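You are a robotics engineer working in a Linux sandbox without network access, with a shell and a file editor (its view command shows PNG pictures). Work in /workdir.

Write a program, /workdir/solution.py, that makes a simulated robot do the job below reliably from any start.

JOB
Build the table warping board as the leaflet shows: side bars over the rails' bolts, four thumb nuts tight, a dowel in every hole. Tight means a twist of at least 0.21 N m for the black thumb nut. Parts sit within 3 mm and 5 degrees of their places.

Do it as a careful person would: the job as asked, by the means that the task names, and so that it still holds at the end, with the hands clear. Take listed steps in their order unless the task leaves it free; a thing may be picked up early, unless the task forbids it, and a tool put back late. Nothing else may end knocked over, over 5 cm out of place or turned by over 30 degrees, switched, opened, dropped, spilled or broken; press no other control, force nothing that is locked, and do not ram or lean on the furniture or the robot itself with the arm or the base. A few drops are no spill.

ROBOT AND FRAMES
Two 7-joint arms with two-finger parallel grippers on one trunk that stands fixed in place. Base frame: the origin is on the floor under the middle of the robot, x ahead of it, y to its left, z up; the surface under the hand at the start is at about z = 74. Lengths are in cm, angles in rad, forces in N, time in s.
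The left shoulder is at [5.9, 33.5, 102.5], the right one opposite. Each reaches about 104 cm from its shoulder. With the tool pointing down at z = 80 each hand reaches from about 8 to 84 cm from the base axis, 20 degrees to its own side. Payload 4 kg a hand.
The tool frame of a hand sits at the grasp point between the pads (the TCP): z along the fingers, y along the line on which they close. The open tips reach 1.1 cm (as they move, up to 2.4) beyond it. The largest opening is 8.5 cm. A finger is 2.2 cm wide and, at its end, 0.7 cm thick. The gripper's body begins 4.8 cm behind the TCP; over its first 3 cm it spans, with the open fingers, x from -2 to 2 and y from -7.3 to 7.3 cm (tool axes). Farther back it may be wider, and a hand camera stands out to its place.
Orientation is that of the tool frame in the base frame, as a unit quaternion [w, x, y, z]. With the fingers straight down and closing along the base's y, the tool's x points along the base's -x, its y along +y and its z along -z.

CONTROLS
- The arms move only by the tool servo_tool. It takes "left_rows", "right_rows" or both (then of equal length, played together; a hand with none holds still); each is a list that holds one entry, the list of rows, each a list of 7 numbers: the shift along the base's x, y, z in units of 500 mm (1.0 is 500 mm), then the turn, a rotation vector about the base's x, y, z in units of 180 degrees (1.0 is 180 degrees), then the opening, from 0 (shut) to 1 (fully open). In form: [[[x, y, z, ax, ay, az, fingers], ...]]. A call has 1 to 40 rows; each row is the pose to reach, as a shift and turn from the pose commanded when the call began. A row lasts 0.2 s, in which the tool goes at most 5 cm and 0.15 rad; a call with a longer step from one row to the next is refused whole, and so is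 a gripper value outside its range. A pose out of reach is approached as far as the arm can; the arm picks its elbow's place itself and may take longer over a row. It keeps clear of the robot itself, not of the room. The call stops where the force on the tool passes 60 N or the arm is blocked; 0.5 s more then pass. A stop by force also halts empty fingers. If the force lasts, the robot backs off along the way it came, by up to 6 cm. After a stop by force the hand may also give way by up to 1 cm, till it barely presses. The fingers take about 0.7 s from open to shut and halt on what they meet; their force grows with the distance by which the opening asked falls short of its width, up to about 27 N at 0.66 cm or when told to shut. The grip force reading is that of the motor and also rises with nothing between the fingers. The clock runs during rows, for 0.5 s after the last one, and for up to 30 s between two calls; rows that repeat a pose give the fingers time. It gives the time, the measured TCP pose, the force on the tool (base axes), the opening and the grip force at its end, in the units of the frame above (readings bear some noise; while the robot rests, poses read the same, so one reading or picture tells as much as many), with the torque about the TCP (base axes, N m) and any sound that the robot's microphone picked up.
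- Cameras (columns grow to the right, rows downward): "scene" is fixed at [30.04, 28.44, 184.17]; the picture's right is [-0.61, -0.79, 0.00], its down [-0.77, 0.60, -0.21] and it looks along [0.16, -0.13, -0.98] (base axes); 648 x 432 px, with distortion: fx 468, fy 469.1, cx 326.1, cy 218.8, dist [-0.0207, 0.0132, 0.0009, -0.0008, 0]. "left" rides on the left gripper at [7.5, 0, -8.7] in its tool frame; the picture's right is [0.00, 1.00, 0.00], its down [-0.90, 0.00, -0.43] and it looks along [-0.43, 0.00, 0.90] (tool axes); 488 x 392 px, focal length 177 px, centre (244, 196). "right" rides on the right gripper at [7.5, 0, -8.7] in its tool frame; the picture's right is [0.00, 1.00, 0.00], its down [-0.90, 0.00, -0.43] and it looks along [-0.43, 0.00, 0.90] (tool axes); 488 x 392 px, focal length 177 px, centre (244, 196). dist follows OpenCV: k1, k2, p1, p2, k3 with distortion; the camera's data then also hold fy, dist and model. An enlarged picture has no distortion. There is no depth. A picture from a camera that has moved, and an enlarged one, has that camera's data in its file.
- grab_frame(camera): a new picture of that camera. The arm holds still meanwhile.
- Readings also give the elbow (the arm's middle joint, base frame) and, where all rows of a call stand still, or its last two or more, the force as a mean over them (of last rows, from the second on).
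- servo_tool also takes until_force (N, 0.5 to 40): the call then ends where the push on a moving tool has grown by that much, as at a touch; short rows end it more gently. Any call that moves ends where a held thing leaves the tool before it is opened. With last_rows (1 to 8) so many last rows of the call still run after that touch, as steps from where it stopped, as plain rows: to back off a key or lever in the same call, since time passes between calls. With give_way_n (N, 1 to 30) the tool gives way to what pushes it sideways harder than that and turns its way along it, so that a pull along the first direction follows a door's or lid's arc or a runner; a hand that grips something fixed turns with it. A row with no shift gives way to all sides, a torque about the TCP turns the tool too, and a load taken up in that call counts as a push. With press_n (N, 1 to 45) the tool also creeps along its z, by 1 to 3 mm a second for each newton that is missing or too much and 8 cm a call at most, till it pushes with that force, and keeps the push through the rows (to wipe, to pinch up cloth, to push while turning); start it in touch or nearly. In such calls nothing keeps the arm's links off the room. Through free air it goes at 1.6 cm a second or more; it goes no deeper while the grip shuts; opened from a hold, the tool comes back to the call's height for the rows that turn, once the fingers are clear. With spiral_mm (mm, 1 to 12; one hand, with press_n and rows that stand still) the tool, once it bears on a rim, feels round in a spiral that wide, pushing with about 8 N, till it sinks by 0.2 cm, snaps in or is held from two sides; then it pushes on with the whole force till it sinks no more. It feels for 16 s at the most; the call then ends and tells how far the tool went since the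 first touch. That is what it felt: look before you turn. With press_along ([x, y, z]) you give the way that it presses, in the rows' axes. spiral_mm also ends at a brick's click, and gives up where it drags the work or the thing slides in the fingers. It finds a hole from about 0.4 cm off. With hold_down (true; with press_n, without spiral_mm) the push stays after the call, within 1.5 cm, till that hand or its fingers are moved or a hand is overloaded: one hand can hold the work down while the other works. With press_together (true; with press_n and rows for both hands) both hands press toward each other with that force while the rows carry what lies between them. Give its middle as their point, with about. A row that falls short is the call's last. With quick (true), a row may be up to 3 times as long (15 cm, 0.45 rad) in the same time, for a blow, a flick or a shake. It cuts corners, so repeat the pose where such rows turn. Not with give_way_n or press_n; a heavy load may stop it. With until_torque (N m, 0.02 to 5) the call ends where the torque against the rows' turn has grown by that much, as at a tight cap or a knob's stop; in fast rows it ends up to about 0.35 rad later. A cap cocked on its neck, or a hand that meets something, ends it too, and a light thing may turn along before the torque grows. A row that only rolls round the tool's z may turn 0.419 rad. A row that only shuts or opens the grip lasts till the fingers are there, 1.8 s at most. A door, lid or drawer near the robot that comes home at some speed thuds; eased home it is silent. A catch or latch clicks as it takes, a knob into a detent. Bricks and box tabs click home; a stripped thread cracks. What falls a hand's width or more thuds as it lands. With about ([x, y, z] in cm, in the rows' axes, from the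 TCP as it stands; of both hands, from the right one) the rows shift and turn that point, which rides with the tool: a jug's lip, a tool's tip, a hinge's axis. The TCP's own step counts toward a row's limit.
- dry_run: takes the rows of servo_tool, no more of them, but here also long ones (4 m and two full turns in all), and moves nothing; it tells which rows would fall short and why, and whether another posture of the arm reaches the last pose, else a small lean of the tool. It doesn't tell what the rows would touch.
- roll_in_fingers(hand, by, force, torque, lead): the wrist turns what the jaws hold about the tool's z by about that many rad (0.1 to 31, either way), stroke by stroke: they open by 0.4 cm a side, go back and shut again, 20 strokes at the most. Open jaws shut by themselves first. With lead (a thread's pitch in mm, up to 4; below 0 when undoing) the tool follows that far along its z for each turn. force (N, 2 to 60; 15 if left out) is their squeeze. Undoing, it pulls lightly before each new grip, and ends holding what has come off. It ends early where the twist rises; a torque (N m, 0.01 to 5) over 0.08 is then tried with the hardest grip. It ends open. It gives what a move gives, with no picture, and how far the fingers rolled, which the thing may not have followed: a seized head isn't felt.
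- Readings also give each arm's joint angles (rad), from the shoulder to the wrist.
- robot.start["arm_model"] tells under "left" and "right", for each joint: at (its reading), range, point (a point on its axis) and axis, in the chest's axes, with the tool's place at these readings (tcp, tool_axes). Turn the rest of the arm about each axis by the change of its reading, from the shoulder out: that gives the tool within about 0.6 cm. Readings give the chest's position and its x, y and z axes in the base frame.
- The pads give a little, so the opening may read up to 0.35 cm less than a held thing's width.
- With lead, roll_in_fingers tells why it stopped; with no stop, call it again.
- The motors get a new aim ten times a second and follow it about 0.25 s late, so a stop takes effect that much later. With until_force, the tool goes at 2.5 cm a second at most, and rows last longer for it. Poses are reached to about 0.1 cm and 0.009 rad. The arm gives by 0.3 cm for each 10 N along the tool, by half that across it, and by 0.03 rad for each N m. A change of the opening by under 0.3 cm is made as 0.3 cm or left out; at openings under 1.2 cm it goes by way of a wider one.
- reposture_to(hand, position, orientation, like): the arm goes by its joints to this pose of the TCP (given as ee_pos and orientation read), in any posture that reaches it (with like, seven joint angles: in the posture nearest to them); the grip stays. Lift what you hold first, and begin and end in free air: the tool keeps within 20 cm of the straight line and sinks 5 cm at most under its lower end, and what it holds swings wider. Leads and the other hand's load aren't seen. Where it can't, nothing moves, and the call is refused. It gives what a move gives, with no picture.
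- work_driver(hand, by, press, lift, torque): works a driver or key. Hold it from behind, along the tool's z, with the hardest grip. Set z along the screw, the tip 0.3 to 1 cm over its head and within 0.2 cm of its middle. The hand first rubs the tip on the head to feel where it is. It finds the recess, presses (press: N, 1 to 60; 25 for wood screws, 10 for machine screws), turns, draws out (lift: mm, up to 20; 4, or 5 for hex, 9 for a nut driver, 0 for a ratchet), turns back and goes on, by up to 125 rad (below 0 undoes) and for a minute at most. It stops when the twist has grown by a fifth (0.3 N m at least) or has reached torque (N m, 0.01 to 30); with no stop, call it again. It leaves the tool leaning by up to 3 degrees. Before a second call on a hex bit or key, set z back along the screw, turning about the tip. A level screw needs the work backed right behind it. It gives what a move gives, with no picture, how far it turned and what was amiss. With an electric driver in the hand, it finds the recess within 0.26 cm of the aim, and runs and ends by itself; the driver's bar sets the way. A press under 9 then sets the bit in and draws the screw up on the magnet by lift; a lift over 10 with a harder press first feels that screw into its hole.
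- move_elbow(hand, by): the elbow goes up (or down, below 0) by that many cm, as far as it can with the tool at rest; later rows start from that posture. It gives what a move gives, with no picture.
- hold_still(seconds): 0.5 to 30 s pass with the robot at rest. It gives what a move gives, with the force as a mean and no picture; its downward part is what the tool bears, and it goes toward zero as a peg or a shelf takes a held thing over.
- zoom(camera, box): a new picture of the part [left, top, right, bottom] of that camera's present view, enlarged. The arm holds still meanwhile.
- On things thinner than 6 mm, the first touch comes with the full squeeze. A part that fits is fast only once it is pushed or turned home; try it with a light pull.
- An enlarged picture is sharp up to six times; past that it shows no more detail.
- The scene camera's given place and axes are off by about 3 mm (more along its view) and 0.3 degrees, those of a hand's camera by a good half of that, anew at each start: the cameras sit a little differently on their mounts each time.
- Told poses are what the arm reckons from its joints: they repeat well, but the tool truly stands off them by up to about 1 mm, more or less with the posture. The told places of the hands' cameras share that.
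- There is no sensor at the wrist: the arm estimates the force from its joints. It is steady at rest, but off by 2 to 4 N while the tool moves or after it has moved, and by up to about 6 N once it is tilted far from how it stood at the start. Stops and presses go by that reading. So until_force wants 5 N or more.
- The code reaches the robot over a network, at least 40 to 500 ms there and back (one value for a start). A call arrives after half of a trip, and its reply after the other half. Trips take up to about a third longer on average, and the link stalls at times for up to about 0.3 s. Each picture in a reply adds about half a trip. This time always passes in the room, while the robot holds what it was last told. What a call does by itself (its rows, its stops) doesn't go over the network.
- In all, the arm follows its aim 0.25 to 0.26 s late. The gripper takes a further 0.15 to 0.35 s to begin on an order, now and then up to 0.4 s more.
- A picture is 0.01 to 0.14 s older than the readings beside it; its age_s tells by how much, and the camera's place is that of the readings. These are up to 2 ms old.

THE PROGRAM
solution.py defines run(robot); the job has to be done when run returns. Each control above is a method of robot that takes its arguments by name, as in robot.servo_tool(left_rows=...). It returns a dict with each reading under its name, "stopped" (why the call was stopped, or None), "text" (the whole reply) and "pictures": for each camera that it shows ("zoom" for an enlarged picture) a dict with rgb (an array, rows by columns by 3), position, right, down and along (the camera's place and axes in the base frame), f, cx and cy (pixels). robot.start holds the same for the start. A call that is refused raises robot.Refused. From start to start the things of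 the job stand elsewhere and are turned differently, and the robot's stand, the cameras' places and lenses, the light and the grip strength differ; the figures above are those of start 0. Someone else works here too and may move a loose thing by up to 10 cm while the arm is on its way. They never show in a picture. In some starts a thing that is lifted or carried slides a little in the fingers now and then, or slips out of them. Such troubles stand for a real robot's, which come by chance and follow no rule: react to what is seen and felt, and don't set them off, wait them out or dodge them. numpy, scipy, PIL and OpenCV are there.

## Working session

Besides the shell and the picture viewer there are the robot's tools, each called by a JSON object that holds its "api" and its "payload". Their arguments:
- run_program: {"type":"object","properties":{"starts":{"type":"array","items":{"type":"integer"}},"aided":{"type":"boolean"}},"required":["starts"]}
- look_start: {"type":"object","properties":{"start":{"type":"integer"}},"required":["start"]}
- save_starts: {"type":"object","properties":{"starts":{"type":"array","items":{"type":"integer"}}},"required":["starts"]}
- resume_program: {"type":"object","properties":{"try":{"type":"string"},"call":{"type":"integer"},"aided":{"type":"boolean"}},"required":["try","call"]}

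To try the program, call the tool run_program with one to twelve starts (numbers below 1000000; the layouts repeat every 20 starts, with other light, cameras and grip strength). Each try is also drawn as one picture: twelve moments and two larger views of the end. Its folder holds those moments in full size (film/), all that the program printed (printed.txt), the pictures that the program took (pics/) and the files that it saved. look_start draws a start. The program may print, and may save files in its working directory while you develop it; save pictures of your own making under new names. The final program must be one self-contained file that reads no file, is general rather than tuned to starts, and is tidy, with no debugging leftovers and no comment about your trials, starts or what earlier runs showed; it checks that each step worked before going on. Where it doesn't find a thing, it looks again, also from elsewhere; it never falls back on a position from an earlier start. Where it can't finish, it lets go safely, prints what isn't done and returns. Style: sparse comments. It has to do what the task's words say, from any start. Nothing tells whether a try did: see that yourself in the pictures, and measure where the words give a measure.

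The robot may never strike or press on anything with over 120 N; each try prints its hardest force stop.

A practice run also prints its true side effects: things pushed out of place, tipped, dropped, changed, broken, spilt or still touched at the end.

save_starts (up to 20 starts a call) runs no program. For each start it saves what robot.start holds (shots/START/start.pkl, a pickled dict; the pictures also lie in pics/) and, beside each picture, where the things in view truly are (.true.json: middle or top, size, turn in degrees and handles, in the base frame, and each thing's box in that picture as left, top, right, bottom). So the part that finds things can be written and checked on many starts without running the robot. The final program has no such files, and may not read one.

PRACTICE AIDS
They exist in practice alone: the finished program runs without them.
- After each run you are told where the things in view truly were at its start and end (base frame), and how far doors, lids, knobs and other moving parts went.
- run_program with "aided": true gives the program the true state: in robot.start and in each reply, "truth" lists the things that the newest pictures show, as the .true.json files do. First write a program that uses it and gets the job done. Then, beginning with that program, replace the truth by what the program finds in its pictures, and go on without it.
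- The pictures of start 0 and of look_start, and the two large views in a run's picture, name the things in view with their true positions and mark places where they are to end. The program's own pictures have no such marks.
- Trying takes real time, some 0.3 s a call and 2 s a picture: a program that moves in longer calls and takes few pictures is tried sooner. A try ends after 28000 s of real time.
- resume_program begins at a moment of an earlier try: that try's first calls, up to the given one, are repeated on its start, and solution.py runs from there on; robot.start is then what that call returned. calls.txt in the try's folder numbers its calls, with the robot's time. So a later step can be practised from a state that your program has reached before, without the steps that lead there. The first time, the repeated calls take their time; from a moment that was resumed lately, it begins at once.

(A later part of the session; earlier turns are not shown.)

```bash
cd /workdir; ./lg 032_start7 | tail -n 70 | cut -c1-170; cat src/z_debug.py; cat tmp/t12.py
```

```text
rack 8 [[44.7, -24.8], [49.1, -20.4], [49.1, -24.8], [44.7, -29.4], [53.7, -20.2], [49.1, -29.4], [53.7, -24.8], [53.7, -29.4]]
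tops [0.64 0.38]
STATE 542
DOWEL right [47.6   7.72 85.  ] [224.55   0.  ] 238.58651420790463
in rack [ 0.21  0.1  -0.03] [ 1.74 -1.03  0.17] [0.12 0.15 0.  ] [0.05 0.05 0.03]
TROUBLE the dowel has moved
follow 1 [39.95 10.54 74.01] -90.71 0.8738095238095238
stands [ 0.43  0.01 -0.39] [ 0.03 -0.05 -0.38] [0.23 0.45 0.11]
tops [0.81 0.78 0.76 0.72 0.7  0.68 0.68 0.62]
rack 8 [[49.1, -20.4], [44.7, -24.8], [49.1, -24.8], [44.7, -29.4], [53.7, -20.2], [53.7, -24.8], [49.1, -29.4], [53.7, -29.2]]
tops [0.64 0.36]
STATE 565
DOWEL right [47.55  7.54 85.  ] [224.45   0.  ] 238.64886405534352
in rack [ 0.33  0.03 -0.03] [ 1.79 -1.13  0.16] [0.06 0.14 0.  ] [0.06 0.05 0.02]
TROUBLE the dowel has moved
follow 1 [39.97 10.49 74.02] -90.74 0.8738095238095238
stands [ 0.39 -0.05 -0.33] [ 0.01 -0.04 -0.32] [0.22 0.41 0.19]
tops [0.8  0.79 0.76 0.73 0.7  0.7  0.66 0.63]
rack 8 [[49.1, -20.4], [44.7, -24.8], [49.1, -24.8], [44.7, -29.4], [53.7, -20.4], [49.1, -29.4], [53.7, -24.8], [53.7, -29.2]]
tops [0.64 0.39]
STATE 588
DOWEL right [47.57  7.69 85.  ] [224.54   0.  ] 238.59975437540277
in rack [ 0.08 -0.05 -0.02] [ 1.45 -0.68  0.11] [0.   0.94 0.  ] [0.03 0.06 0.06]
TROUBLE the dowel has moved
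follow 1 [39.95 10.53 74.02] -90.73 0.8738095238095238
stands [-0.05  0.07 -0.19] [ 0.06 -0.05 -0.19] [0.22 0.38 0.11]
tops [0.81 0.79 0.77 0.72 0.7  0.68 0.67 0.61]
rack 8 [[49.1, -20.4], [44.7, -25.0], [49.1, -24.8], [44.7, -29.4], [53.7, -20.2], [49.1, -29.4], [53.7, -24.8], [53.7, -29.2]]
tops [0.64 0.37]
STATE 611
DOWEL right [47.55  7.53 85.  ] [224.45   0.  ] 238.65162257605363
in rack [ 0.19 -0.18 -0.03] [ 1.8  -1.09  0.16] [0.14 0.17 0.  ] [0.07 0.05 0.07]
TROUBLE the dowel has moved
follow 1 [39.93 10.52 74.04] -90.74 0.8738095238095238
stands [-0.01 -0.07 -0.32] [ 0.07 -0.06 -0.32] [0.24 0.44 0.09]
tops [0.8  0.78 0.76 0.72 0.7  0.69 0.69 0.62]
rack 8 [[49.1, -20.4], [44.7, -24.8], [49.1, -24.8], [44.7, -29.4], [53.7, -20.2], [53.7, -24.8], [49.1, -29.4], [53.7, -29.2]]
tops [0.64 0.4 ]
STATE 634
DOWEL right [47.53  7.72 85.  ] [224.59   0.  ] 238.6656443021729
in rack [ 0.54 -0.15 -0.02] [ 1.77 -0.87  0.09] [0.17 0.39 0.  ] [0.14 0.05 0.03]
TROUBLE the dowel has moved
follow 1 [39.97 10.52 74.03] -90.72 0.8761904761904762
stands [-0.04  0.04 -0.22] [ 0.02 -0.03 -0.22] [0.21 0.41 0.1 ]
tops [0.81 0.77 0.76 0.7  0.68 0.67 0.62 0.6 ]
rack 8 [[49.1, -20.4], [44.7, -24.8], [49.1, -24.8], [44.5, -29.4], [53.7, -20.2], [49.1, -29.4], [53.7, -24.8], [53.5, -29.4]]
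tops [0.64 0.44]
STATE 657
DOWEL right [47.77  7.72 85.  ] [224.43   0.  ] 238.62154805500393
in rack [ 0.46  0.24 -0.02] [ 1.26 -0.74  0.07] [0. 1. 0.] [0.04 0.08 0.03]
TROUBLE the dowel has moved
follow 1 [39.97 10.51 74.  ] -90.73 0.8738095238095238
stands [ 0.27  0.08 -0.31] [ 0.03 -0.05 -0.3 ] [0.23 0.49 0.15]
tops [0.8  0.78 0.76 0.73 0.69 0.68 0.68 0.61]
rack 8 [[49.1, -20.4], [44.7, -24.8], [49.1, -24.8], [44.7, -29.4], [53.7, -20.2], [49.1, -29.4], [53.7, -24.8], [53.7, -29.2]]
tops [0.64 0.37]
STATE 680
DOWEL right [47.57  7.71 85.  ] [224.55   0.  ] 238.6089347287539
in rack [ 0.28  0.45 -0.03] [ 1.56 -0.73  0.14] [0.05 1.   0.  ] [0.04 0.06 0.04]
TROUBLE the dowel has moved
follow 1 [39.98 10.51 74.03] -90.74 0.8761904761904762
stands [ 0.17  0.12 -0.29] [ 0.   -0.06 -0.29] [0.21 0.48 0.18]
tops [0.8  0.79 0.77 0.73 0.71 0.69 0.67 0.61]
rack 8 [[49.1, -20.4], [44.7, -24.8], [49.1, -24.8], [44.7, -29.4], [53.7, -20.2], [49.1, -29.4], [53.7, -24.8], [53.7, -29.2]]
tops [0.64 0.35]
STATE 703
DOWEL right [47.58  7.71 85.  ] [224.55   0.  ] 238.60427966886857
in rack [ 0.27  0.26 -0.02] [ 1.44 -0.42  0.08] [0.   0.95 0.  ] [0.03 0.06 0.02]
TROUBLE the dowel has moved
>> Not done: the dowels (the dowel has moved).


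# ---- debug only
import pickle as _pk, time as _tm
np.set_printoptions(suppress=True, precision=2, linewidth=200)
_n = [0]
_log = open('log.txt', 'w', buffering=1)
_print = print
def log(*a): _print(*a, file=_log)
def print(*a): log('>>', *a); _print(*a)
_calls = [0]; _truth = [None]
def dump(view, name=''):
    d = dict(view.__dict__, truth=_truth[0]); d['rgb'] = d['rgb'].astype(np.uint8)
    _pk.dump(d, open(f'v{_n[0]:03d}{name}.pkl', 'wb')); _n[0] += 1
_read = Arm.read
def _rd(self, reply, anew=False):
    _read(self, reply, anew)
    extra = [l for l in reply['text'].split('\n') if not l.startswith(('left_', 'right_', 'chest', 'clock', 'left joints', 'right joints'))]
    log(f"  [{reply['clock']:.0f}] {self.side[0]}", self.pos, np.degrees(self.angles).round(1), 'F', np.array(reply[self.side+'_ft_force']), 'M', reply[self.side+'_moment'], 'w', self.width, 'j', self.joints.round(1), *extra)
Arm.read = _rd
_look = Arm.look
def _lk(self, *a, **k):
    v = _look(self, *a, **k); log('  view', _n[0], 'call', _calls[0]); dump(v); return v
Arm.look = _lk
def save_state(bench, **more):
    d = dict(beams={k: (p.pos, p.axes) for k, p in bench.beams.items()}, rack=bench.rack, rack_body=bench.rack_body, backdrop=bench.backdrop, standing=bench.standing, nuts=bench.nuts, mounts=[a.mount for a in bench.arms], cal=[a.calibrated for a in bench.arms], **more)
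    _pk.dump(d, open(f'state{_calls[0]:04d}.pkl', 'wb')); log('STATE', _calls[0])
def load_state(bench, d):
    bench.beams.update({k: Pose(*p) for k, p in d['beams'].items()})
    bench.rack, bench.standing, bench.nuts = (np.array(d[k], float).reshape(-1, 3) for k in ('rack', 'standing', 'nuts'))
    bench.rack_body = np.array(d.get('rack_body', []), float).reshape(-1, 3)
    bench.backdrop = np.array(d.get('backdrop', []), float).reshape(-1, 4)
    for a, m, c in zip(bench.arms, d['mounts'], d['cal']): a.mount, a.calibrated = np.array(m), c
class _Count:
    def __init__(self, robot): self._r = robot
    def __getattr__(self, k):
        v = getattr(self._r, k)
        if k in ('start', 'Refused'): return v
        def f(**a):
            _calls[0] += 1
            r = v(**a); _truth[0] = r.get('truth')
            return r
        return f
_init = Bench.__init__
def _bi(self, robot): _init(self, _Count(robot))
Bench.__init__ = _bi
def _wrap(cls, name, **extra):
    f = getattr(cls, name)
    def g(self, *a):
        save_state(self.bench, step=name, args=a, **{k: getattr(self, k) for k in extra})
        return f(self, *a)
    setattr(cls, name, g)
_wrap(NutWork, 'fit_all'); _wrap(NutWork, 'fit', brought=1); _wrap(DowelWork, 'fill', filled=1, hole=1)

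# forced dowel drops
_rng = np.random.default_rng()
_fresh = [False]
_draw = DowelWork.draw
def _dr(self, *a):
    held = _draw(self, *a); _fresh[0] = _rng.random() < 0.3; return held
DowelWork.draw = _dr
_carry = Bench.carry
def _drop_carry(self, arm, load, routes, skip=None):
    if not _fresh[0]:
        return _carry(self, arm, load, routes, skip)
    _fresh[0] = False
    f = arm.follow
    def g(poses, **k):
        if len(poses) < 3: return f(poses, **k)
        n = _rng.integers(1, len(poses) - 1)
        log('FORCED DROP', n, len(poses))
        f(poses[:n], **k); f(poses[n:n + 4], opening=2.2, **k)
        return f(poses[n + 4:] if n + 4 < len(poses) else poses[-1:], opening=0, **k)
    arm.follow = g
    try: _carry(self, arm, load, routes, skip)
    finally: del arm.follow
Bench.carry = _drop_carry
```

```bash
cd /workdir; cat src/b_beams.py src/c_calib.py src/d_nuts.py src/k_run.py
```

```text
TABLE, BOARD = 74.0, 0.6
THICK, LAP, BOLT_TOP, HOLE_RADIUS = 2.4, 1.2, 3.4, 0.62


class Shape:
    """Edges of a wooden part as points with outward normals; the origin is the middle of its underside."""

    def __init__(self, name, length, holes):
        self.name, self.length = name, length
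        self.holes = np.array([[x, y, THICK] for x, y in holes])
        self.points, self.normals, self.drops = np.zeros((0, 3)), np.zeros((0, 3)), np.zeros(0)
        self.groups = np.zeros(0, int)
        for k, hole in enumerate(self.holes):
            self.add_circle(hole, HOLE_RADIUS, k)

    @property
    def corners(self):
        return np.array([[x * self.length / 2, y, THICK] for x in (-1, 1) for y in (-2, 2)])

    @property
    def uppermost(self):
        """The edge points that stay in view once the frame is put together."""
        return (self.points[:, 2] == THICK) & (self.groups != -3)

    def spine(self, pitch=1.0):
        return np.array([[x, 0, THICK] for x in np.arange(2 - self.length / 2, self.length / 2 - 1.9, pitch)])

    def add(self, points, normals, drop, group):
        self.points = np.vstack([self.points, points])
        self.normals = np.vstack([self.normals, np.broadcast_to(normals, points.shape)])
        self.drops = np.r_[self.drops, np.full(len(points), drop)]
        self.groups = np.r_[self.groups, np.full(len(points), group)]

    def add_circle(self, centre, radius, group):
        around = circle(int(40 * radius))
        self.add(centre + radius * around, -around, 0.0, group)

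    def add_line(self, start, end, normal, pitch=0.6, group=-1):
        count = int(np.linalg.norm(np.subtract(end, start)) / pitch) + 1
        self.add(np.linspace(start, end, count), normal, start[2], group)


def rail_shape(name, holes):
    shape = Shape(name, 36.0, [(x, 0) for x in holes])
    for side in (-1, 1):
        shape.add_line([-13.5, 2 * side, THICK], [13.5, 2 * side, THICK], [0, side, 0])
        shape.add_line([18 * side, -1.6, LAP], [18 * side, 1.6, LAP], [side, 0, 0], 0.25, -2)
        for end in (-1, 1):
            shape.add_line([15 * end, 2 * side, LAP], [17.7 * end, 2 * side, LAP], [0, side, 0], 0.4)
    return shape


def bar_shape():
    shape = Shape("side bar", 28.0, [(x, 0) for x in (-6.6, -2.2, 2.2, 6.6)])
    for side in (-1, 1):
        shape.add_line([-13.6, 2 * side, THICK], [13.6, 2 * side, THICK], [0, side, 0])
        shape.add_line([14 * side, -1.6, THICK], [14 * side, 1.6, THICK], [side, 0, 0], 0.25, -2)
        shape.add_circle(np.array([12 * side, 0, THICK]), 0.37, -3)
    return shape


HEAD, FOOT, BAR = rail_shape("head rail", (-10, -5, 0)), rail_shape("foot rail", (8,)), bar_shape()


def find_holes(view, z):
    """Dark round spots in wood."""
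    step = 0.15
    grid = view.patch(z, step)
    rgb = np.nan_to_num(view.sample(grid))
    light = wood_light(rgb)
    around = ring_mean(light, 0.9 / step, 1.4 / step)
    response = 1 - (ring_mean(light, 0, 0.45 / step) + 2) / (around + 2)
    wood = ring_mean(redness(blurred(rgb, 1.0)) > 0.22, 0.9 / step, 1.4 / step)
    return grid[peaks(response * (wood > 0.9), 0.2, 13)][:40]


def edge_contrast(view, shape, poses, gap):
    """For each pose and edge point, how clearly wood ends there (up to 1); NaN out of view."""
    light = wood_light(view.rgb)
    light = np.dstack([light, redness(blurred(view.rgb, 1.0))])
    sides = [view.sample(np.stack([pose(shape.points + s * gap * shape.normals) for pose in poses]), light)
             for s in (-1, 1)]
    step = (sides[0][..., 0] - sides[1][..., 0]) / (np.abs(sides[0][..., 0]) + 5)
    return np.clip(step / 0.3, -0.3, 1) * (sides[0][..., 1] > 0.2)


def match(view, shape, poses, gap):
    """Agreement of the outline, the ends and the holes with the picture, for each pose."""
    contrast = np.nan_to_num(edge_contrast(view, shape, poses, gap), nan=0.3)
    parts = [shape.groups == -1, shape.groups == -2, shape.groups >= 0]
    return sum(weight * contrast[:, part].mean(1) for weight, part in zip((0.45, 0.15, 0.4), parts))


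def shows(view, shape, pose):
    """Whether the part of a beam that should be in the picture is there."""
    contrast = edge_contrast(view, shape, [pose], 0.25)[0][view.in_front(pose(shape.points))]
    log("shows", np.nanmean(contrast).round(2))
    return np.nanmean(contrast) > 0.5


def best_of(view, shape, poses, gap):
    scores = np.concatenate([match(view, shape, poses[k:k + 4000], gap) for k in range(0, len(poses), 4000)])
    return poses[int(np.argmax(scores))]


def best_near(view, shape, pose, reach=0.6, step=0.15):
    """The best match on a grid of small shifts and turns."""
    shifts = np.arange(-reach, reach + 1e-6, step)
    poses = [pose * Pose.flat([x, y, 0], a / 14) for x, y, a in itertools.product(shifts, repeat=3)]
    return best_of(view, shape, poses, 1.2 * step)


def edge_pixels(view, shape, pose, reach, use=None):
    """Finds the edges within reach of where the pose puts them: indices and pixels."""
    eye = pose.inverse()(view.origin) - shape.points
    face = shape.drops * np.sum(eye * shape.normals, 1) / eye[:, 2]
    offsets = np.linspace(-1, 1, 41) * (reach + 0.06)
    lines = pose(shape.points[:, None] + offsets[:, None] * shape.normals[:, None])
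    rgb = view.sample(lines)
    light = wood_light(rgb)
    pixel = np.linalg.norm(eye, axis=1).mean() / view.f
    found, good = steepest(-light, offsets, pixel)
    good &= redness(rgb[:, :5].mean(1)) > 0.2
    good &= (light[:, :8].mean(1) - light[:, -8:].mean(1) > 0.1 * light[:, :8].mean(1))
    good &= (face < -0.02) | (face > reach + 0.1) | (shape.drops == 0)
    if use is not None:
        good &= use
    index = np.flatnonzero(good)
    return index, view.project(pose(shape.points[index] + found[index, None] * shape.normals[index]))


def edge_errors(view, shape, pose, index, pixels):
    eye, rays = pose.inverse()(view.origin), view.rays(pixels) @ pose.axes
    points = shape.points[index]
    hits = eye + rays * ((points[:, 2] - eye[2]) / rays[:, 2])[:, None]
    return np.sum((hits - points) * shape.normals[index], 1)


LEVEL = np.array([1.0, 1.0, 0.1, 0.0003, 0.0003, 0.1])
ON_TABLE = LEVEL * [1, 1, 0.01, 1, 1, 1]


def fit_edges(view, shape, pose, freedom=LEVEL, use=None, reaches=(0.25, 0.12, 0.08)):
    """Refines a pose; freedom gives the expected size of each of its errors. Also returns the edge points that fit.

    Blur makes wood look a little wider or narrower, so that is fitted as well."""
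    pixel = np.linalg.norm(view.origin - pose.pos) / view.f
    start, change, noise, freedom = pose, np.zeros(7), max(0.4 * pixel, 0.015), np.r_[freedom, 0.5 * pixel]
    for reach in reaches:
        index, pixels = edge_pixels(view, shape, pose, max(reach, 1.5 * pixel), use)

        def errors(values):
            return (edge_errors(view, shape, start.nudged(values[:6]), index, pixels) - values[6]) / noise

        change = least_squares(lambda v: np.r_[soften(errors(v) / max(reach / 0.1, 1)), v / freedom], change,
                               x_scale=[1, 1, 1, 0.1, 0.1, 0.1, 1], max_nfev=25).x
        pose = start.nudged(change[:6])
    return pose, np.isin(np.arange(len(shape.points)), index[np.abs(errors(change)) < 2.5])


def find_beams(view, shape, base_z):
    """Poses of the parts of this shape in a picture with their scores, best first."""
    anchors = shape.holes[:max(1, len(shape.holes) // 2 + 1)] * [1, 1, 0]
    guesses = [Pose.flat(at_height(hole, base_z), yaw) * Pose.flat(-anchor, 0)
               for hole in find_holes(view, base_z + THICK) for anchor in anchors
               for yaw in np.arange(0, 2 * PI, 0.035)]
    if not guesses:
        return []
    scores = np.concatenate([match(view, shape, guesses[k:k + 4000], 0.35) for k in range(0, len(guesses), 4000)])
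    found = []
    for k in np.argsort(-scores)[:300]:
        if scores[k] > 0.4 and len(found) < 5 and all(np.linalg.norm(guesses[k].pos - p.pos) > 2 for p in found):
            found.append(guesses[k])
    results = []
    for pose in found:
        pose = best_near(view, shape, pose, 0.3)
        pose, _ = fit_edges(view, shape, pose, LEVEL * [1, 1, 5, 1, 1, 1], reaches=(0.3, 0.2))
        results.append((match(view, shape, [pose], 0.25)[0], pose))
    return sorted(results, key=lambda result: -result[0])


def borne_out(shape, inliers):
    holes = np.mean([inliers[shape.groups == k].mean() > 0.5 for k in range(len(shape.holes))])
    return inliers[(shape.groups == -1) & shape.uppermost].mean() > 0.55 and holes > 0.6


def fit_beam(view, shape, guess, covered):
    """The exact pose of a beam near a guess, or None if the picture doesn't bear it out."""
    guess = best_near(view, shape, Pose.flat(at_height(guess.pos, TABLE) if covered else guess.pos, guess.yaw))
    if covered:
        pose, inliers = fit_edges(view, shape, guess, ON_TABLE, shape.uppermost)
    else:
        pose, inliers = fit_edges(view, shape, guess, np.array([1, 1, 0.5, 0.001, 0.05, 0.1]))
    return pose if borne_out(shape, inliers) else None


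def fit_held_beam(view, shape, pose):
    """The pose of a beam in the fingers, where it may have slid or swung."""
    pivot = Pose.flat([0, 0, THICK - 0.8], 0)
    for steps in ([0], np.arange(-5, 6)):
        trials = [(pose * pivot).nudged([0.2 * x, 0, -0.15 * z, 0, 0.025 * swing, 0]) * pivot.inverse()
                  for x, z, swing in itertools.product(steps, repeat=3)]
        found, inliers = fit_edges(view, shape, best_of(view, shape, trials, 0.15),
                                   np.array([0.3, 0.1, 0.3, 0.004, 0.04, 0.01]), reaches=(0.2, 0.1, 0.06))
        local = (found(shape.points) - view.tcp) @ view.tool
        shown = (local[:, 0] > 1.3) & (local[:, 0] < 9.8)
        log("held", inliers[shown].mean(), (pose.inverse() * found).pos, found.tilt)
        if inliers[shown].mean() > 0.8:
            return found
    if inliers[shown].mean() < 0.5:
        raise Trouble(f"the {shape.name} cannot be made out in the fingers")
    return found


def calibrate(arm, bar, height):
    """Finds how the camera sits on the hand by looking at a side bar from several sides."""
    middle = bar([0, 0, THICK])
    easy = arm.easy_yaw(middle)
    views, marks = [], []
    for distance, turn, pitch, roll in ((24, 0, 0, 0), (16, 0, -0.35, 0), (16, 0, 0.35, 0), (14, 1.5, 0, 0),
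                                        (17, 0.7, 0, 0.3), (17, -0.7, 0, -0.3), (14, -1.5, 0, 0)):
        target = facing(middle, distance, (easy + turn, pitch, roll))
        if arm.reach_margin(target[:3], target[3:]) < 0 or not arm.travel(target, height):
            continue
        view = arm.look(bar(BAR.holes), 4.0)
        pose, inliers = fit_edges(view, BAR, best_near(view, BAR, bar), np.array([1, 1, 0.5, 0.02, 0.02, 0.1]))
        marks += [(view, hole, view.project(pose(hole)))
                  for k, hole in enumerate(BAR.holes) if inliers[BAR.groups == k].mean() > 0.6]
        views.append(view)
    if len({id(view) for view, _, _ in marks}) < max(4, len(views) - 1):
        raise Trouble("the camera could not be checked against a side bar")

    def errors(values):
        pose = bar.nudged(np.r_[values[6:9], 0, 0, values[9]])
        for view in views:
            view.set_mount(values[:6])
        misses = [view.on_plane(pixel, pose(hole)[2]) - pose(hole) for view, hole, pixel in marks]
        return np.r_[np.array(misses)[:, :2].ravel() / 0.05, values[:3] / 0.18, values[3:6] / 0.004]

    fit = least_squares(errors, np.zeros(10), loss="soft_l1")
    log("calib", len(marks), fit.x, fit.fun[:-6].std() * 0.05)
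    if np.percentile(np.abs(fit.fun), 90) > 3:
        raise Trouble("the side bar moved while the camera was checked")
    arm.mount, arm.calibrated = fit.x[:6], True


NUT_RADIUS, NUT_HEIGHT, NUT_SIDE, NUT_BORE = 1.365, 1.4, 1.1, 0.34
NUT_SKIN = np.vstack([NUT_RADIUS * circle(48) - depth * UP for depth in (0, NUT_SIDE)])


def bare_table(view, points, blur):
    """Whether the picture has the table's colour at the points."""
    green, red = (feature(blurred(view.rgb, 1.5)[::3, ::3]) for feature in (greenness, redness))
    table = (green > 0.22) & (red < 0.03)
    green, red = (np.median(green[table]), np.median(red[table])) if table.mean() > 0.02 else (0.4, -0.18)
    rgb = view.sample(points, blurred(view.rgb, blur))
    return (greenness(rgb) > 0.55 * green) & (redness(rgb) < min(red + 0.17, 0.06))


def spot_nuts(view, z):
    """Grey discs that differ from their ground on all sides, likeliest first."""
    step = 0.2
    grid = view.patch(z, step)
    rgb = view.sample(grid, blurred(view.rgb, max(view.f / 400, 0.5)))
    seen = np.isfinite(rgb[..., 0]) & view.in_front(grid)
    colours = tint(np.nan_to_num(rgb)).astype(np.float32)
    disc = ring_mean(colours, 0.5 / step, 1.1 / step)
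    uneven = np.sqrt(np.maximum(ring_mean(colours ** 2, 0.5 / step, 1.1 / step) - disc ** 2, 0).sum(-1))
    outside = shifted_round(blurred(colours, 0.8), 2.0 / step, 16) - disc
    change = np.hypot(outside[..., 1], outside[..., 2]) + np.clip(outside[..., 0], -1, 1) / 2
    change = np.minimum(change, 2.5) * shifted_round(seen, 2.0 / step, 16)
    grey = (np.abs(disc[..., 2]) < 0.9) & (np.abs(disc[..., 1] - 0.2) < 1.6) & (disc[..., 0] < np.log(170) / 0.25)
    score = (np.sort(change, 0)[2:9].mean(0) - 0.7 * uneven) * grey * (ring_mean(seen, 0, 1.3 / step) > 0.99)
    cells = peaks(blurred(score, 1.0), 0.5, 13)
    return grid[cells], score[cells]


def nut_edges(view, pose):
    """The outline of a nut and the rim and bore of its visible face, but for what the fingers hide."""
    face = 0.0 if pose.inverse()(view.origin)[2] > -NUT_SIDE / 2 else NUT_SIDE
    rim, normals = outline(view, pose(NUT_RADIUS * circle(48) - face * UP), 0.2)
    whole, bore = outline(view, pose(NUT_SKIN), 0.2), outline(view, pose(NUT_BORE * circle(20) - face * UP), 0.2)
    inner = np.linalg.norm(rim[:, None] - whole[0], axis=-1).min(1) > 0.2
    points, normals = np.vstack([whole[0], rim[inner], bore[0]]), np.vstack([whole[1], normals[inner], bore[1]])
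    local = (points - view.tcp) @ view.tool
    shown = (np.abs(local[:, 1]) < 1.1) | (local[:, 2] > 3.2)
    return points[shown], normals[shown]


def fit_nut(views, pose, shift, tilt, reaches=(0.4, 0.2, 0.1)):
    """Refines the pose of a nut's top face, given how far off it may be; also gives the share of it that shows."""
    freedom = np.r_[np.broadcast_to(shift, 3), np.broadcast_to(tilt, 2), 0.001]
    return fit_body(views, nut_edges, pose, freedom, reaches)


def fit_held_nut(view, pose):
    """The best fit for a nut in the fingers, where it may have slid or tipped."""
    fits = []
    for down, ahead in itertools.product((0, 0.3, -0.3, 0.6), (0, 0.3, -0.3)):
        start = Pose(pose.pos - down * UP + ahead * view.tool[:, 0], pose.axes)
        fits.append(fit_nut([view], start, (0.3, 0.1, 0.25), (0.01, 0.1), (0.2, 0.15, 0.1)))
        if fits[-1][1] > 0.93:
            break
    return max(fits, key=lambda fit: fit[1] - 0.2 * fit[0].tilt)


def fit_loose_nut(views, middle):
    """The best fit for a nut that may lean or stand on its edge."""
    def fit(tilt, way):
        pose = Pose(middle, Rotation.from_rotvec(tilt * way).as_matrix()) * Pose.flat(NUT_SIDE / 2 * UP, 0)
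        return fit_nut(views, pose, 0.5, 0.2)

    best = fit(0, UP)
    for tilt in (0.4, 0.8, 1.2, PI / 2):
        if best[1] < 0.85:
            best = max([best] + [fit(tilt, way) for way in circle(6)], key=lambda result: result[1])
    return best


def fit_bolt(view, point):
    """Where a bolt near this point comes out of its bar, and how clearly it shows (up to 1)."""
    skin = np.vstack([radius * circle(24) + height * UP for radius, height in ((0.3, 0), (0.3, 0.7), (0.215, 1.0))])
    points, normals = outline(view, point + skin, 0.08)
    red = redness(blurred(view.rgb, view.f / 600))
    gap = 0.05 * view.f / np.linalg.norm(view.origin - point) * normals
    for half, step in ((0.7, 0.07), (0.09, 0.015)):
        shifts = plane_grid(np.zeros(3), half, step).reshape(-1, 1, 3)
        pixels = view.project(points + shifts)
        rise = np.tanh((pick_pixels(red, pixels + gap) - pick_pixels(red, pixels - gap)) / 0.2).mean(1)
        point, points = (at + shifts[rise.argmax(), 0] for at in (point, points))
    return point, rise.max()


def run(robot):
    bench = Bench(robot)
    steps = (("the frame", FrameWork(bench).build), ("the thumb nuts", NutWork(bench).fit_all),
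             ("the dowels", DowelWork(bench).fill_all))
    for index, (_, step) in enumerate(steps):
        try:
            step()
        except (Trouble, robot.Refused) as trouble:
            print(f"Not done: {', '.join(name for name, _ in steps[index:])} ({trouble}).")
            break
    for step in (bench.let_go, bench.left.park, bench.right.park):
        try:
            step()
        except (Trouble, robot.Refused) as trouble:
            print(f"Not done: clearing the hands away ({trouble}).")
```

```bash
cd /workdir; cat src/h_frame.py src/i_nuts.py
```

```text
class FrameWork:
    """Lays out the rails and sets the side bars over their bolts."""

    def __init__(self, bench):
        self.bench, self.arm, self.beams = bench, bench.left, bench.beams
        self.site, self.laid, self.homes, self.trim = None, [], {}, np.zeros(3)

    def build(self):
        bench = self.bench
        ground = Ground(TABLE)
        for view in bench.survey():
            ground.add(view)
        bench.find_rack()
        bench.spot_nuts(bench.lookout(bench.rack.mean(0) - [8, 0, 0]))
        attempt(lambda: calibrate(self.arm, bench.locate("right"), CLEAR_HEIGHT), bench.let_go, 3)
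        head = bench.locate("head")
        self.site = choose_site(ground, head, bench.rack, bench.arms)
        log("site", self.site.pos, np.degrees(self.site.yaw))
        if "left" in self.beams and self.beams["left"].pos[1] < self.beams["right"].pos[1]:
            self.beams.update(left=self.beams["right"], right=self.beams["left"])
        for _ in range(16):
            if attempt(self.advance, bench.let_go, 6):
                bench.backdrop = ground.backdrop(head, self.site.pos[0] + 4)
                return
        raise Trouble("the frame does not come together")

    def advance(self):
        """Does the next thing that the frame lacks; tells whether it is complete."""
        bench = self.bench
        in_place = "foot" in self.beams and bench.foot_errors().max() < 1
        if not (in_place and bench.measure_frame(bench.view_frame(self.arm), self.laid)):
            for name in ("head", "foot", *self.laid):
                bench.locate(name)
        self.laid = [name for name in self.laid if self.seated(name)]
        loose = [name for name in BAR_PLACES if name not in self.laid]
        amiss = self.rail_amiss()
        if amiss:
            rails = np.vstack([self.beams[rail](HEAD.spine()) for rail in ("head", "foot")] + [amiss[1](HEAD.spine())])
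            for name in loose:
                if name in self.homes and apart(bench.locate(name)(BAR.spine())[:, None], rails).min() < 4.5:
                    return self.shift(name, self.homes[name])
            return self.shift(*amiss)
        if loose:
            name = loose[0]
            self.homes.setdefault(name, bench.locate(name))
            first, second = self.bolts(name)
            self.shift(name, Pose.flat((first + second) / 2, np.arctan2(*(first - second)[1::-1])), True)
            self.laid.append(name)
        return not loose

    def bolts(self, bar):
        return np.array([self.beams[rail](BAR_PLACES[bar].pos * [1, 0, 0]) for rail in ("head", "foot")])

    def seated(self, bar):
        ends = self.beams[bar]([[-12, 0, 0], [12, 0, 0]])
        return apart(ends[:, None], self.bolts(bar)).min(0).max() < 0.3 and ends[:, 2].max() < TABLE + 0.6

    def rail_amiss(self):
        """A rail that is not in its place, with that place; None if both are."""
        head = self.beams["head"]
        if not self.laid and (apart(head(HEAD.corners), self.site(HEAD.corners)).max() > 0.7 or head.tilt > 0.012):
            return "head", self.site
        along, across = self.bench.foot_errors()
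        if along < 0.15 and across < (0.08, 0.14, 0.25)[len(self.laid)]:
            return None
        if max(along, across) < 0.4 and not self.homes:
            self.trim -= 0.6 * ((head.inverse() * self.beams["foot"]).pos - FOOT_PLACE.pos) * [1, 1, 0]
        return "foot", head * FOOT_PLACE * Pose.flat(self.trim, 0)

    def shift(self, name, goal, over_bolts=False):
        """Takes a beam to its goal."""
        arm, shape, pose = self.arm, SHAPES[name], self.beams[name]
        goals = [goal, goal * Pose.flat([0, 0, 0], PI)] if shape is BAR else [goal]
        yaws = arm.yaw_near(pose.pos, pose.yaw, PI) + np.array([-PI, 0, PI])

        def strain(option):
            turn = wrap(option[1].yaw - pose.yaw) + option[2]
            ends = option[0] - arm.easy_yaw(pose.pos), option[0] + turn - arm.easy_yaw(goal.pos)
            return np.abs(ends).max() + 0.2 * abs(turn)

        yaw, goal, extra = min(itertools.product(yaws, goals, (0, -2 * PI, 2 * PI)), key=strain)
        held = self.pick(name, yaw)
        end = arm.pose_for(goal, held, yaw + wrap(goal.yaw - pose.yaw) + extra)
        if name == "foot" and self.laid:
            arm.go(end, speed=2)
        else:
            self.carry(name, held, end)
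            held = arm.hand.inverse() * fit_held_beam(arm.look(arm.pos - UP, 9), shape, arm.hand * held)
            self.set_down(shape, goal, held, over_bolts)
        self.beams[name] = goal
        arm.grip(5.0)
        arm.rise(5)

    def pick(self, name, yaw):
        """Grips a beam by its middle, or near that where there is more room; gives its pose in the hand."""
        arm, shape, pose = self.arm, SHAPES[name], self.beams[name]
        pose = pose if pose.tilt > 0.02 else Pose.flat(pose.pos, pose.yaw)
        axes = pose.axes @ tool_axes((PI * round(wrap(yaw - pose.yaw) / PI), 0, 0))
        angles, obstacles = tool_angles(axes, yaw), self.bench.obstacles(skip=name)

        def worth(option):
            tips = pose([option[0], 0, 0.85])
            reach = arm.reach_margin(tips + tip_depth(4) * UP, angles)
            return min(clearance(hand_skin(option[1]), tips, angles, obstacles), reach, 0.3) - 0.02 * abs(option[0])

        offset, opening = max(itertools.product((0, 2, -2, 4, -4, 6, -6), (5.6, 4.7)), key=worth)
        tips = pose([offset, 0, 0.85])
        grasp = tips - tip_depth(4) * axes[:, 2]
        arm.go(np.r_[grasp - 3 * axes[:, 2], angles], CLEAR_HEIGHT, opening=opening)
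        if not shows(arm.look(tips, 9), shape, pose):
            raise Trouble(f"the {shape.name} has moved")
        if arm.lower(grasp, speed=2.5, force=8) > 0.4:
            raise Trouble(f"something is in the way at the {shape.name}")
        arm.grip(0)
        arm.check_hold(4.0, shape.name)
        held = arm.hand.inverse() * pose
        return Pose(held.pos * [1, 0, 1], np.round(held.axes))

    def carry(self, name, held, end):
        """Carries a beam to above its goal, and turns it where the frame leaves room."""
        arm, shape = self.arm, SHAPES[name]
        start, legs = np.r_[arm.aim[:4], 0, 0], []
        turning = abs(end[3] - start[3]) > 0.7
        if turning or abs(end[1] - start[1]) > 15:
            x, y, _ = self.site([0, -16, 0])
            y = y if turning else end[1]
            legs = [np.r_[x, start[1:]], np.r_[x, y, start[2:]], np.r_[x, y, end[2:]]]
        along = np.arange(-shape.length / 2, shape.length / 2 + 0.1)
        try:
            self.bench.carry(arm, held([(x, y, 0) for x in along for y in (-2, 2)]), [[start, *legs, end]], name)
        finally:
            self.beams[name] = Pose.flat(at_height(arm.hand(held.pos), TABLE), (arm.hand * held).yaw)

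    def set_down(self, shape, goal, held, over_bolts):
        arm = self.arm
        target = arm.pose_for(goal, held)
        hover = 0.4 + (BOLT_TOP - LAP) * over_bolts
        arm.settle(target + [0, 0, hover, 0, 0, 0], held(shape.spine()[[0, -1]]), 0.05, speed=6)
        gap = arm.lower(target[2] - 0.3, speed=1.2) - 0.3
        log("down", gap)
        for _ in range(2):
            if over_bolts and arm.pos[2] > target[2] + 0.4:
                arm.move(press_n=10, spiral_mm=3, rest=2)
                log("spiral", arm.pos[2] - target[2])


NUT_WIDTH, NUT_LEAD, NUT_TURNS = 2.68, 0.1, 42.0
NUT_TORQUES = (0.33, 0.29, 0.26)
NUT_BODY = NUT_RADIUS * circle(8) - NUT_HEIGHT * UP
PITCHES = (0, 0.15, -0.15, 0.3, -0.3, 0.45, -0.45, 0.6, -0.6, 0.78, -0.78)


class NutWork:
    """Sets the thumb nuts on the bolts and runs them tight."""

    def __init__(self, bench):
        self.bench, self.beams = bench, bench.beams
        self.brought, self.threaded = set(), set()
        self.skins = {opening: hand_skin(opening) for opening in (4.2, 3.4)}

    def fit_all(self):
        bench = self.bench
        attempt(lambda: calibrate(bench.right, bench.locate("right"), CLEAR_HEIGHT), bench.let_go, 3)
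        bench.find_rack()
        for bolt in BOLTS:
            attempt(lambda: self.fit(bolt), self.recover, 8)

    def recover(self):
        """Looks for the nut where the lower hand is."""
        place = min(self.bench.arms, key=lambda arm: arm.pos[2]).pos
        self.bench.let_go()
        self.bench.spot_nuts(self.bench.lookout(np.maximum(place - [3, 0, 0], [32, -40, 0])))

    def follow_beams(self):
        self.bench.measure_frame(self.bench.follow_frame(), BAR_PLACES)

    def fit(self, bolt):
        self.follow_beams()
        for _ in range(4):
            if bolt not in self.brought:
                self.bring(bolt)
        self.tighten(bolt)
        for _ in range(3):
            if len(self.brought) > 1 or self.square(bolt):
                break

    def bolt_point(self, bolt):
        """Where a bolt passes the upper face of its bar."""
        rail, bar = bolt
        on_rail = self.beams[rail](bolt_place("head", bar))
        on_bar = self.beams[bar]([12 * np.sign(self.beams[bar].inverse()(on_rail)[0]), 0, THICK])
        return at_height(on_bar + np.clip(on_rail - on_bar, -0.1, 0.1) / 2, TABLE + THICK)

    def examine(self, arm, point, level=False):
        """The pose of the upper face of the nut near a point, from two pictures; None if there is no nut."""
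        arm.go(arm.viewpoint(point, 15.5, ahead=5.5), CLEAR_HEIGHT, opening=FULL_OPENING)
        views = [arm.look(point, 4.5)]
        spots = spot_nuts(views[0], point[2])[0]
        spots = spots[apart(spots, point) < 2.5]
        nut, share = fit_nut(views, Pose.flat(spots[0] if len(spots) else point, 0), 0.5, 0.05)
        log("nut 1", nut.pos, round(share, 2))
        if share < 0.55 and not len(spots):
            return None
        eye = views[0].origin - arm.pos
        places = [at_height(nut.pos - eye + way, arm.aim[2]) for way in 7.5 * circle(8)]
        places = [place for place in places if arm.reach_margin(place, arm.aim[3:]) > 0] or [arm.aim[:3]]

        def worth(place):
            sight = np.linspace(nut.pos, (nut.pos + place + eye) / 2, 6)
            return apart(sight[:, None], self.bench.dowels()).min(initial=3) + 0.5 * min(apart(place, arm.pos), 8)

        arm.move(max(places, key=worth))
        views.append(arm.look(nut.pos, 3.0))
        nut, share = fit_nut(views, nut, 0.5, 0.01) if level else fit_loose_nut(views, nut(-NUT_SIDE / 2 * UP))
        log("nut 2", nut.pos, round(nut.tilt, 3), round(share, 2))
        return nut if share > (0.58 if level else 0.68) and nut.pos[2] > TABLE + 0.8 else None

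    def loose_nuts(self, bolt):
        """Finds nuts one by one: first those on the frame, then those that lie well for this bolt."""
        bench = self.bench
        places = bench.lookouts(bench.rack.mean(0) - [8, 0, 0])
        fitted = np.reshape([self.bolt_point(other) for other in self.brought], (-1, 3))
        passed, missing = fitted, len(BOLTS) - len(fitted)
        while missing:
            spots = bench.nuts[apart(bench.nuts[:, None], passed).min(1, initial=9) > 2]
            if len(spots):
                far = apart(spots, bench.left.shoulder) * (1 if bolt[1] == "right" else -1)
                point = spots[np.argmax(far + 200 * bench.over_frame(spots, 3))]
                arm = bench.nearest_arm(at_height(point, CLEAR_HEIGHT))
                nut = self.examine(arm, point)
                passed = np.vstack([passed, point])
                bench.nuts = bench.nuts[apart(bench.nuts, point) > 0]
                if nut is not None and apart(fitted, nut.pos).min(initial=9) > 1:
                    bench.nuts = np.vstack([bench.nuts[apart(bench.nuts, nut.pos) > 2.5], nut.pos])
                    passed, missing = np.vstack([passed, nut.pos]), missing - 1
                    yield nut, arm.look(nut.pos, 6.0)
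            elif (arm := next(places, None)) is not None:
                bench.spot_nuts(arm)
            else:
                return

    def grasps(self, nut, view):
        """The ways to take a nut, best first: gap to other things, arm, opening, pose and pitch against the nut."""
        grid = plane_grid(at_height(nut.pos, TABLE + BOARD), 5.0, 0.5)
        raised = ~bare_table(view, grid, 2.0) & (apart(grid, nut.pos) > NUT_RADIUS + 0.5)
        around = np.vstack([self.bench.obstacles(), cylinders(grid[raised] - 0.25 * UP, 0.1)])
        around = around[(apart(around, nut.pos) > 0.01) & (apart(around, nut.pos) < 18)]
        options = []
        for pitch, spin, depth in itertools.product(PITCHES, np.arange(24) * PI / 12, (1.1, 0.7)):
            axes = nut.axes @ tool_axes((spin, pitch, 0))
            tips = nut(-(depth - 0.7 * abs(np.sin(pitch))) * UP) + 0.5 * abs(np.sin(pitch)) * axes[:, 2]
            if axes[2, 2] > -0.66 or abs(axes[2, 1]) > 0.5:
                continue
            for opening, skin in self.skins.items():
                if (tips + skin @ axes.T)[:, 2].min() < TABLE + 0.1:
                    continue
                gap = clearance(skin, tips, tool_angles(axes, 0), around)
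                for arm in self.bench.arms:
                    grasp = np.r_[tips - tip_depth(NUT_WIDTH) * axes[:, 2], tool_angles(axes, arm.easy_yaw(tips))]
                    if arm.can_work(grasp, CLEAR_HEIGHT):
                        worth = 4 * min(gap, 0.5) + depth - 1.5 * abs(pitch) + 0.2 * opening - arm.effort(grasp)
                        options.append((worth, gap, arm, opening, grasp, pitch))
        return [option[1:] for option in sorted(options, key=lambda option: -option[0])]

    def landings(self, arm, pitch, point):
        """The poses in which this hand can set a nut level on a point, easiest first."""
        dowels, found = self.bench.dowels(), []
        for yaw in arm.easy_yaw(point) + np.array(sorted(np.linspace(-2.1, 2.1, 15), key=abs)):
            poses = [facing(point + 2 * UP + back * unit(yaw), 1.4, (yaw, pitch, 0), 0) for back in (0, 2)]
            if all(arm.can_work(pose, CLEAR_HEIGHT)
                   and clearance(self.skins[4.2], pose[:3] - 2.4 * UP, pose[3:], dowels) > 0.8 for pose in poses):
                found.append(poses[0])
        return found

    def plan(self, bolt):
        """A nut and a way to take it to the bolt, or else to a place inside the frame that both arms reach."""
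        relays = self.bench.middle([[6, 0, 0], [0, 3, 0]])
        tight_ones = []
        for nut, view in self.loose_nuts(bolt):
            nut = nut if nut.tilt > 0.08 else Pose.flat(nut.pos, 0)
            options = self.grasps(nut, view)
            for relay in (None, *relays):
                point = self.bolt_point(bolt) if relay is None else relay
                landings = {(arm, pitch): self.landings(arm, pitch, point) for arm in self.bench.arms
                            for pitch in PITCHES if abs(pitch) <= 0.3 or relay is not None}
                for gap, arm, opening, grasp, pitch in options:
                    end = next((end for end in landings.get((arm, pitch), ()) if arm.can_turn(grasp, end)), None)
                    if end is not None:
                        found = nut, arm, opening, grasp, pitch, end[3], relay
                        if gap > 0.15:
                            return found
                        tight_ones.append((gap, found))
        if not tight_ones:
            raise Trouble("no thumb nut is to be seen within reach")
        return max(tight_ones, key=lambda entry: entry[0])[1]

    def bring(self, bolt):
        nut, arm, opening, grasp, pitch, yaw, relay = self.plan(bolt)
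        log("plan", arm.side, opening, grasp[:3], np.degrees(grasp[3:]), pitch, np.degrees(yaw), relay)
        held = self.pick(arm, nut, opening, grasp, pitch)
        if relay is None:
            self.put_on(arm, held, self.bolt_point(bolt), yaw)
            self.brought.add(bolt)
        else:
            end = arm.pose_for(Pose.flat(relay + NUT_HEIGHT * UP, yaw), held, yaw)
            self.bench.carry(arm, held(NUT_BODY), detours(arm.aim, end))
            arm.lower(end[2] - 0.3)
            self.bench.nuts = np.vstack([self.bench.nuts, relay + NUT_HEIGHT * UP])
        arm.grip(4.0)
        arm.rise(3)

    def pick(self, arm, nut, opening, grasp, pitch):
        """Grips a nut; gives its pose in the hand."""
        across = tool_axes(grasp[3:])[:, 1]
        back = np.r_[UP - across[2] * across, 0, 0, 0]
        arm.go(grasp + 3 * back, CLEAR_HEIGHT, opening=opening, speed=12)
        found, share = fit_nut([arm.look(nut.pos, 3.0)], nut, (0.4, 0.4, 0.05), 0.01)
        log("nut 3", found.pos - nut.pos, share)
        if share < 0.6:
            raise Trouble("the thumb nut has moved")
        grasp = grasp + np.r_[found.pos - nut.pos, 0, 0, 0]
        arm.go(grasp + 1.6 * back, speed=6)
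        if arm.lower(grasp[:3], force=8) > 0.3:
            raise Trouble("something is in the way at the thumb nut")
        arm.grip(0)
        arm.check_hold(NUT_WIDTH, "thumb nut")
        self.bench.nuts = self.bench.nuts[apart(self.bench.nuts, nut.pos) > 1]
        return Pose(arm.hand.inverse()(found.pos) * [1, 0, 1], tool_axes((0, pitch, 0)).T)

    def put_on(self, arm, held, point, yaw):
        """Carries the nut in the fingers to a bolt and lowers it over the tip."""
        def above(gap, back):
            top = point + (BOLT_TOP - THICK + NUT_HEIGHT + gap) * UP + back * unit(yaw)
            return arm.pose_for(Pose.flat(top, yaw), held, yaw)

        def see():
            arm.check_hold(NUT_WIDTH, "thumb nut")
            view = arm.look([point, arm.hand(held.pos)], 2.5)
            nut, share = fit_held_nut(view, arm.hand * held)
            log("in hand", (arm.hand * held).inverse()(nut.pos), round(nut.tilt, 3), round(share, 2), nut.pos - point)
            if share < 0.6:
                raise Trouble("the thumb nut cannot be made out in the fingers")
            return view, arm.hand.inverse() * nut

        def sunk():
            return arm.hand(held.pos)[2] < point[2] + BOLT_TOP - THICK + NUT_HEIGHT - 0.11

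        self.bench.carry(arm, held(NUT_BODY), detours(arm.aim, above(1.3, 2.0)))
        for _ in range(3):
            arm.go(above(1.3, 2.0), speed=6)
            view, held = see()
            before = point
            point, clear = fit_bolt(view, point)
            log("bolt", point - before, round(clear, 2))
            if clear < 0.5:
                raise Trouble("the bolt is not where it was")
            # The hand gives a little toward its camera as it presses.
            arm.settle(above(0.4, 0.04), [held(-NUT_HEIGHT * UP)], speed=6)
            arm.lower(above(-0.9, 0)[2], speed=1.0)
            log("nut down", arm.hand(held.pos)[2] - point[2] - 2.4)
            if not sunk():
                arm.move(press_n=8, spiral_mm=4, press_along=[0, 0, -1], rest=2)
                log("spiral", arm.hand(held.pos) - point - 2.4 * UP)
            held = see()[1]
            if sunk() and arm.hand(held.pos)[2] > point[2] + NUT_HEIGHT + 0.2 and apart(arm.hand(held.pos), point) < 1:
                return
            arm.rise(1.5, speed=4)
        raise Trouble("the thumb nut does not go over its bolt")

    def nut_on_bolt(self, bolt):
        """The arm that serves a bolt, and the pose of the nut on it."""
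        point = self.bolt_point(bolt) + 1.7 * UP
        arm = self.bench.nearest_arm(point + 1.4 * UP)
        nut = self.examine(arm, point, level=True)
        if nut is None or apart(nut.pos, point) > 1.1 or abs(nut.pos[2] - point[2]) > 0.8:
            if bolt not in self.threaded:
                self.brought.discard(bolt)
            raise Trouble("the thumb nut is not on its bolt")
        log("on bolt", nut.pos - self.bolt_point(bolt))
        return arm, nut

    def over_nut(self, bolt):
        """Takes a hand down around the nut on a bolt; gives the arm and that pose."""
        arm, nut = self.nut_on_bolt(bolt)
        pose = arm.pose(nut.pos + (tip_depth(NUT_WIDTH) - 1.0) * UP, arm.easy_yaw(nut.pos) + 1.2)
        arm.go(pose + [0, 0, 1.8, 0, 0, 0], CLEAR_HEIGHT, opening=4.2, speed=12)
        if arm.lower(pose[2], force=8) > 0.3:
            raise Trouble("something is in the way at a bolt")
        return arm, pose

    def run_down(self, arm, pose, slack):
        """Turns a nut with at most this slack until it has twice stood the twist; gives how often it did."""
        total, stops, slips = 0.0, 0, 0
        while stops < 2 and slips < 6:
            arm.go(pose - [0, 0, min(total, slack) * NUT_LEAD / (2 * PI), 0, 0, 0], opening=4.2)
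            reply = self.bench.robot.roll_in_fingers(hand=arm.side, by=5.1, force=15, lead=10 * NUT_LEAD,
                                                     torque=NUT_TORQUES[min(slips, 2)])
            arm.read(reply, anew=True)
            arm.adopt()
            arm.opening = arm.width
            stop = reply["stopped"] or ""
            if stop and "twist" not in stop:
                raise Trouble(f"a thumb nut could not be turned ({stop})")
            total += abs(reply.get("fingers rolled", 0)) if stop else 5.1
            # A weak grip slips round a tight nut before the full twist is reached.
            slips += not stop and (stops > 0 or total > slack)
            stops += bool(stop)
            log("rolled", reply.get("fingers rolled"), round(total, 1), stops, slips, arm.pos - pose[:3])
        arm.rise(3, opening=4.2)
        return stops

    def tighten(self, bolt):
        stops = self.run_down(*self.over_nut(bolt), NUT_TURNS)
        if stops:
            self.threaded.add(bolt)
        down = self.nut_on_bolt(bolt)[1].pos[2] < self.bolt_point(bolt)[2] + NUT_HEIGHT + 0.36
        if down:
            self.threaded.add(bolt)
        if bolt not in self.threaded:
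            self.brought.discard(bolt)
        if stops < 2 or not down:
            raise Trouble("a thumb nut does not come tight")

    def square(self, bolt):
        """The first tight nut sets the frame's angles: if they are off, it is eased, moved and tightened again."""
        self.follow_beams()
        head = self.beams["head"]
        shear = head.inverse()(self.beams["foot"].pos)[0]
        if abs(shear) < 0.14:
            return True
        arm, pose = self.over_nut(bolt)
        arm.move(yaw=pose[3] - 1.2)
        arm.grip(0)
        arm.move(pose[:3] + 0.02 * UP, pose[3])
        pose[:3] += shear * head.axes[:, 0]
        arm.move(pose[:3], speed=1, rest=2)
        arm.grip(4.2)
        if self.run_down(arm, pose, 3.0) < 2:
            raise Trouble("a thumb nut does not come tight again")
        return False
```

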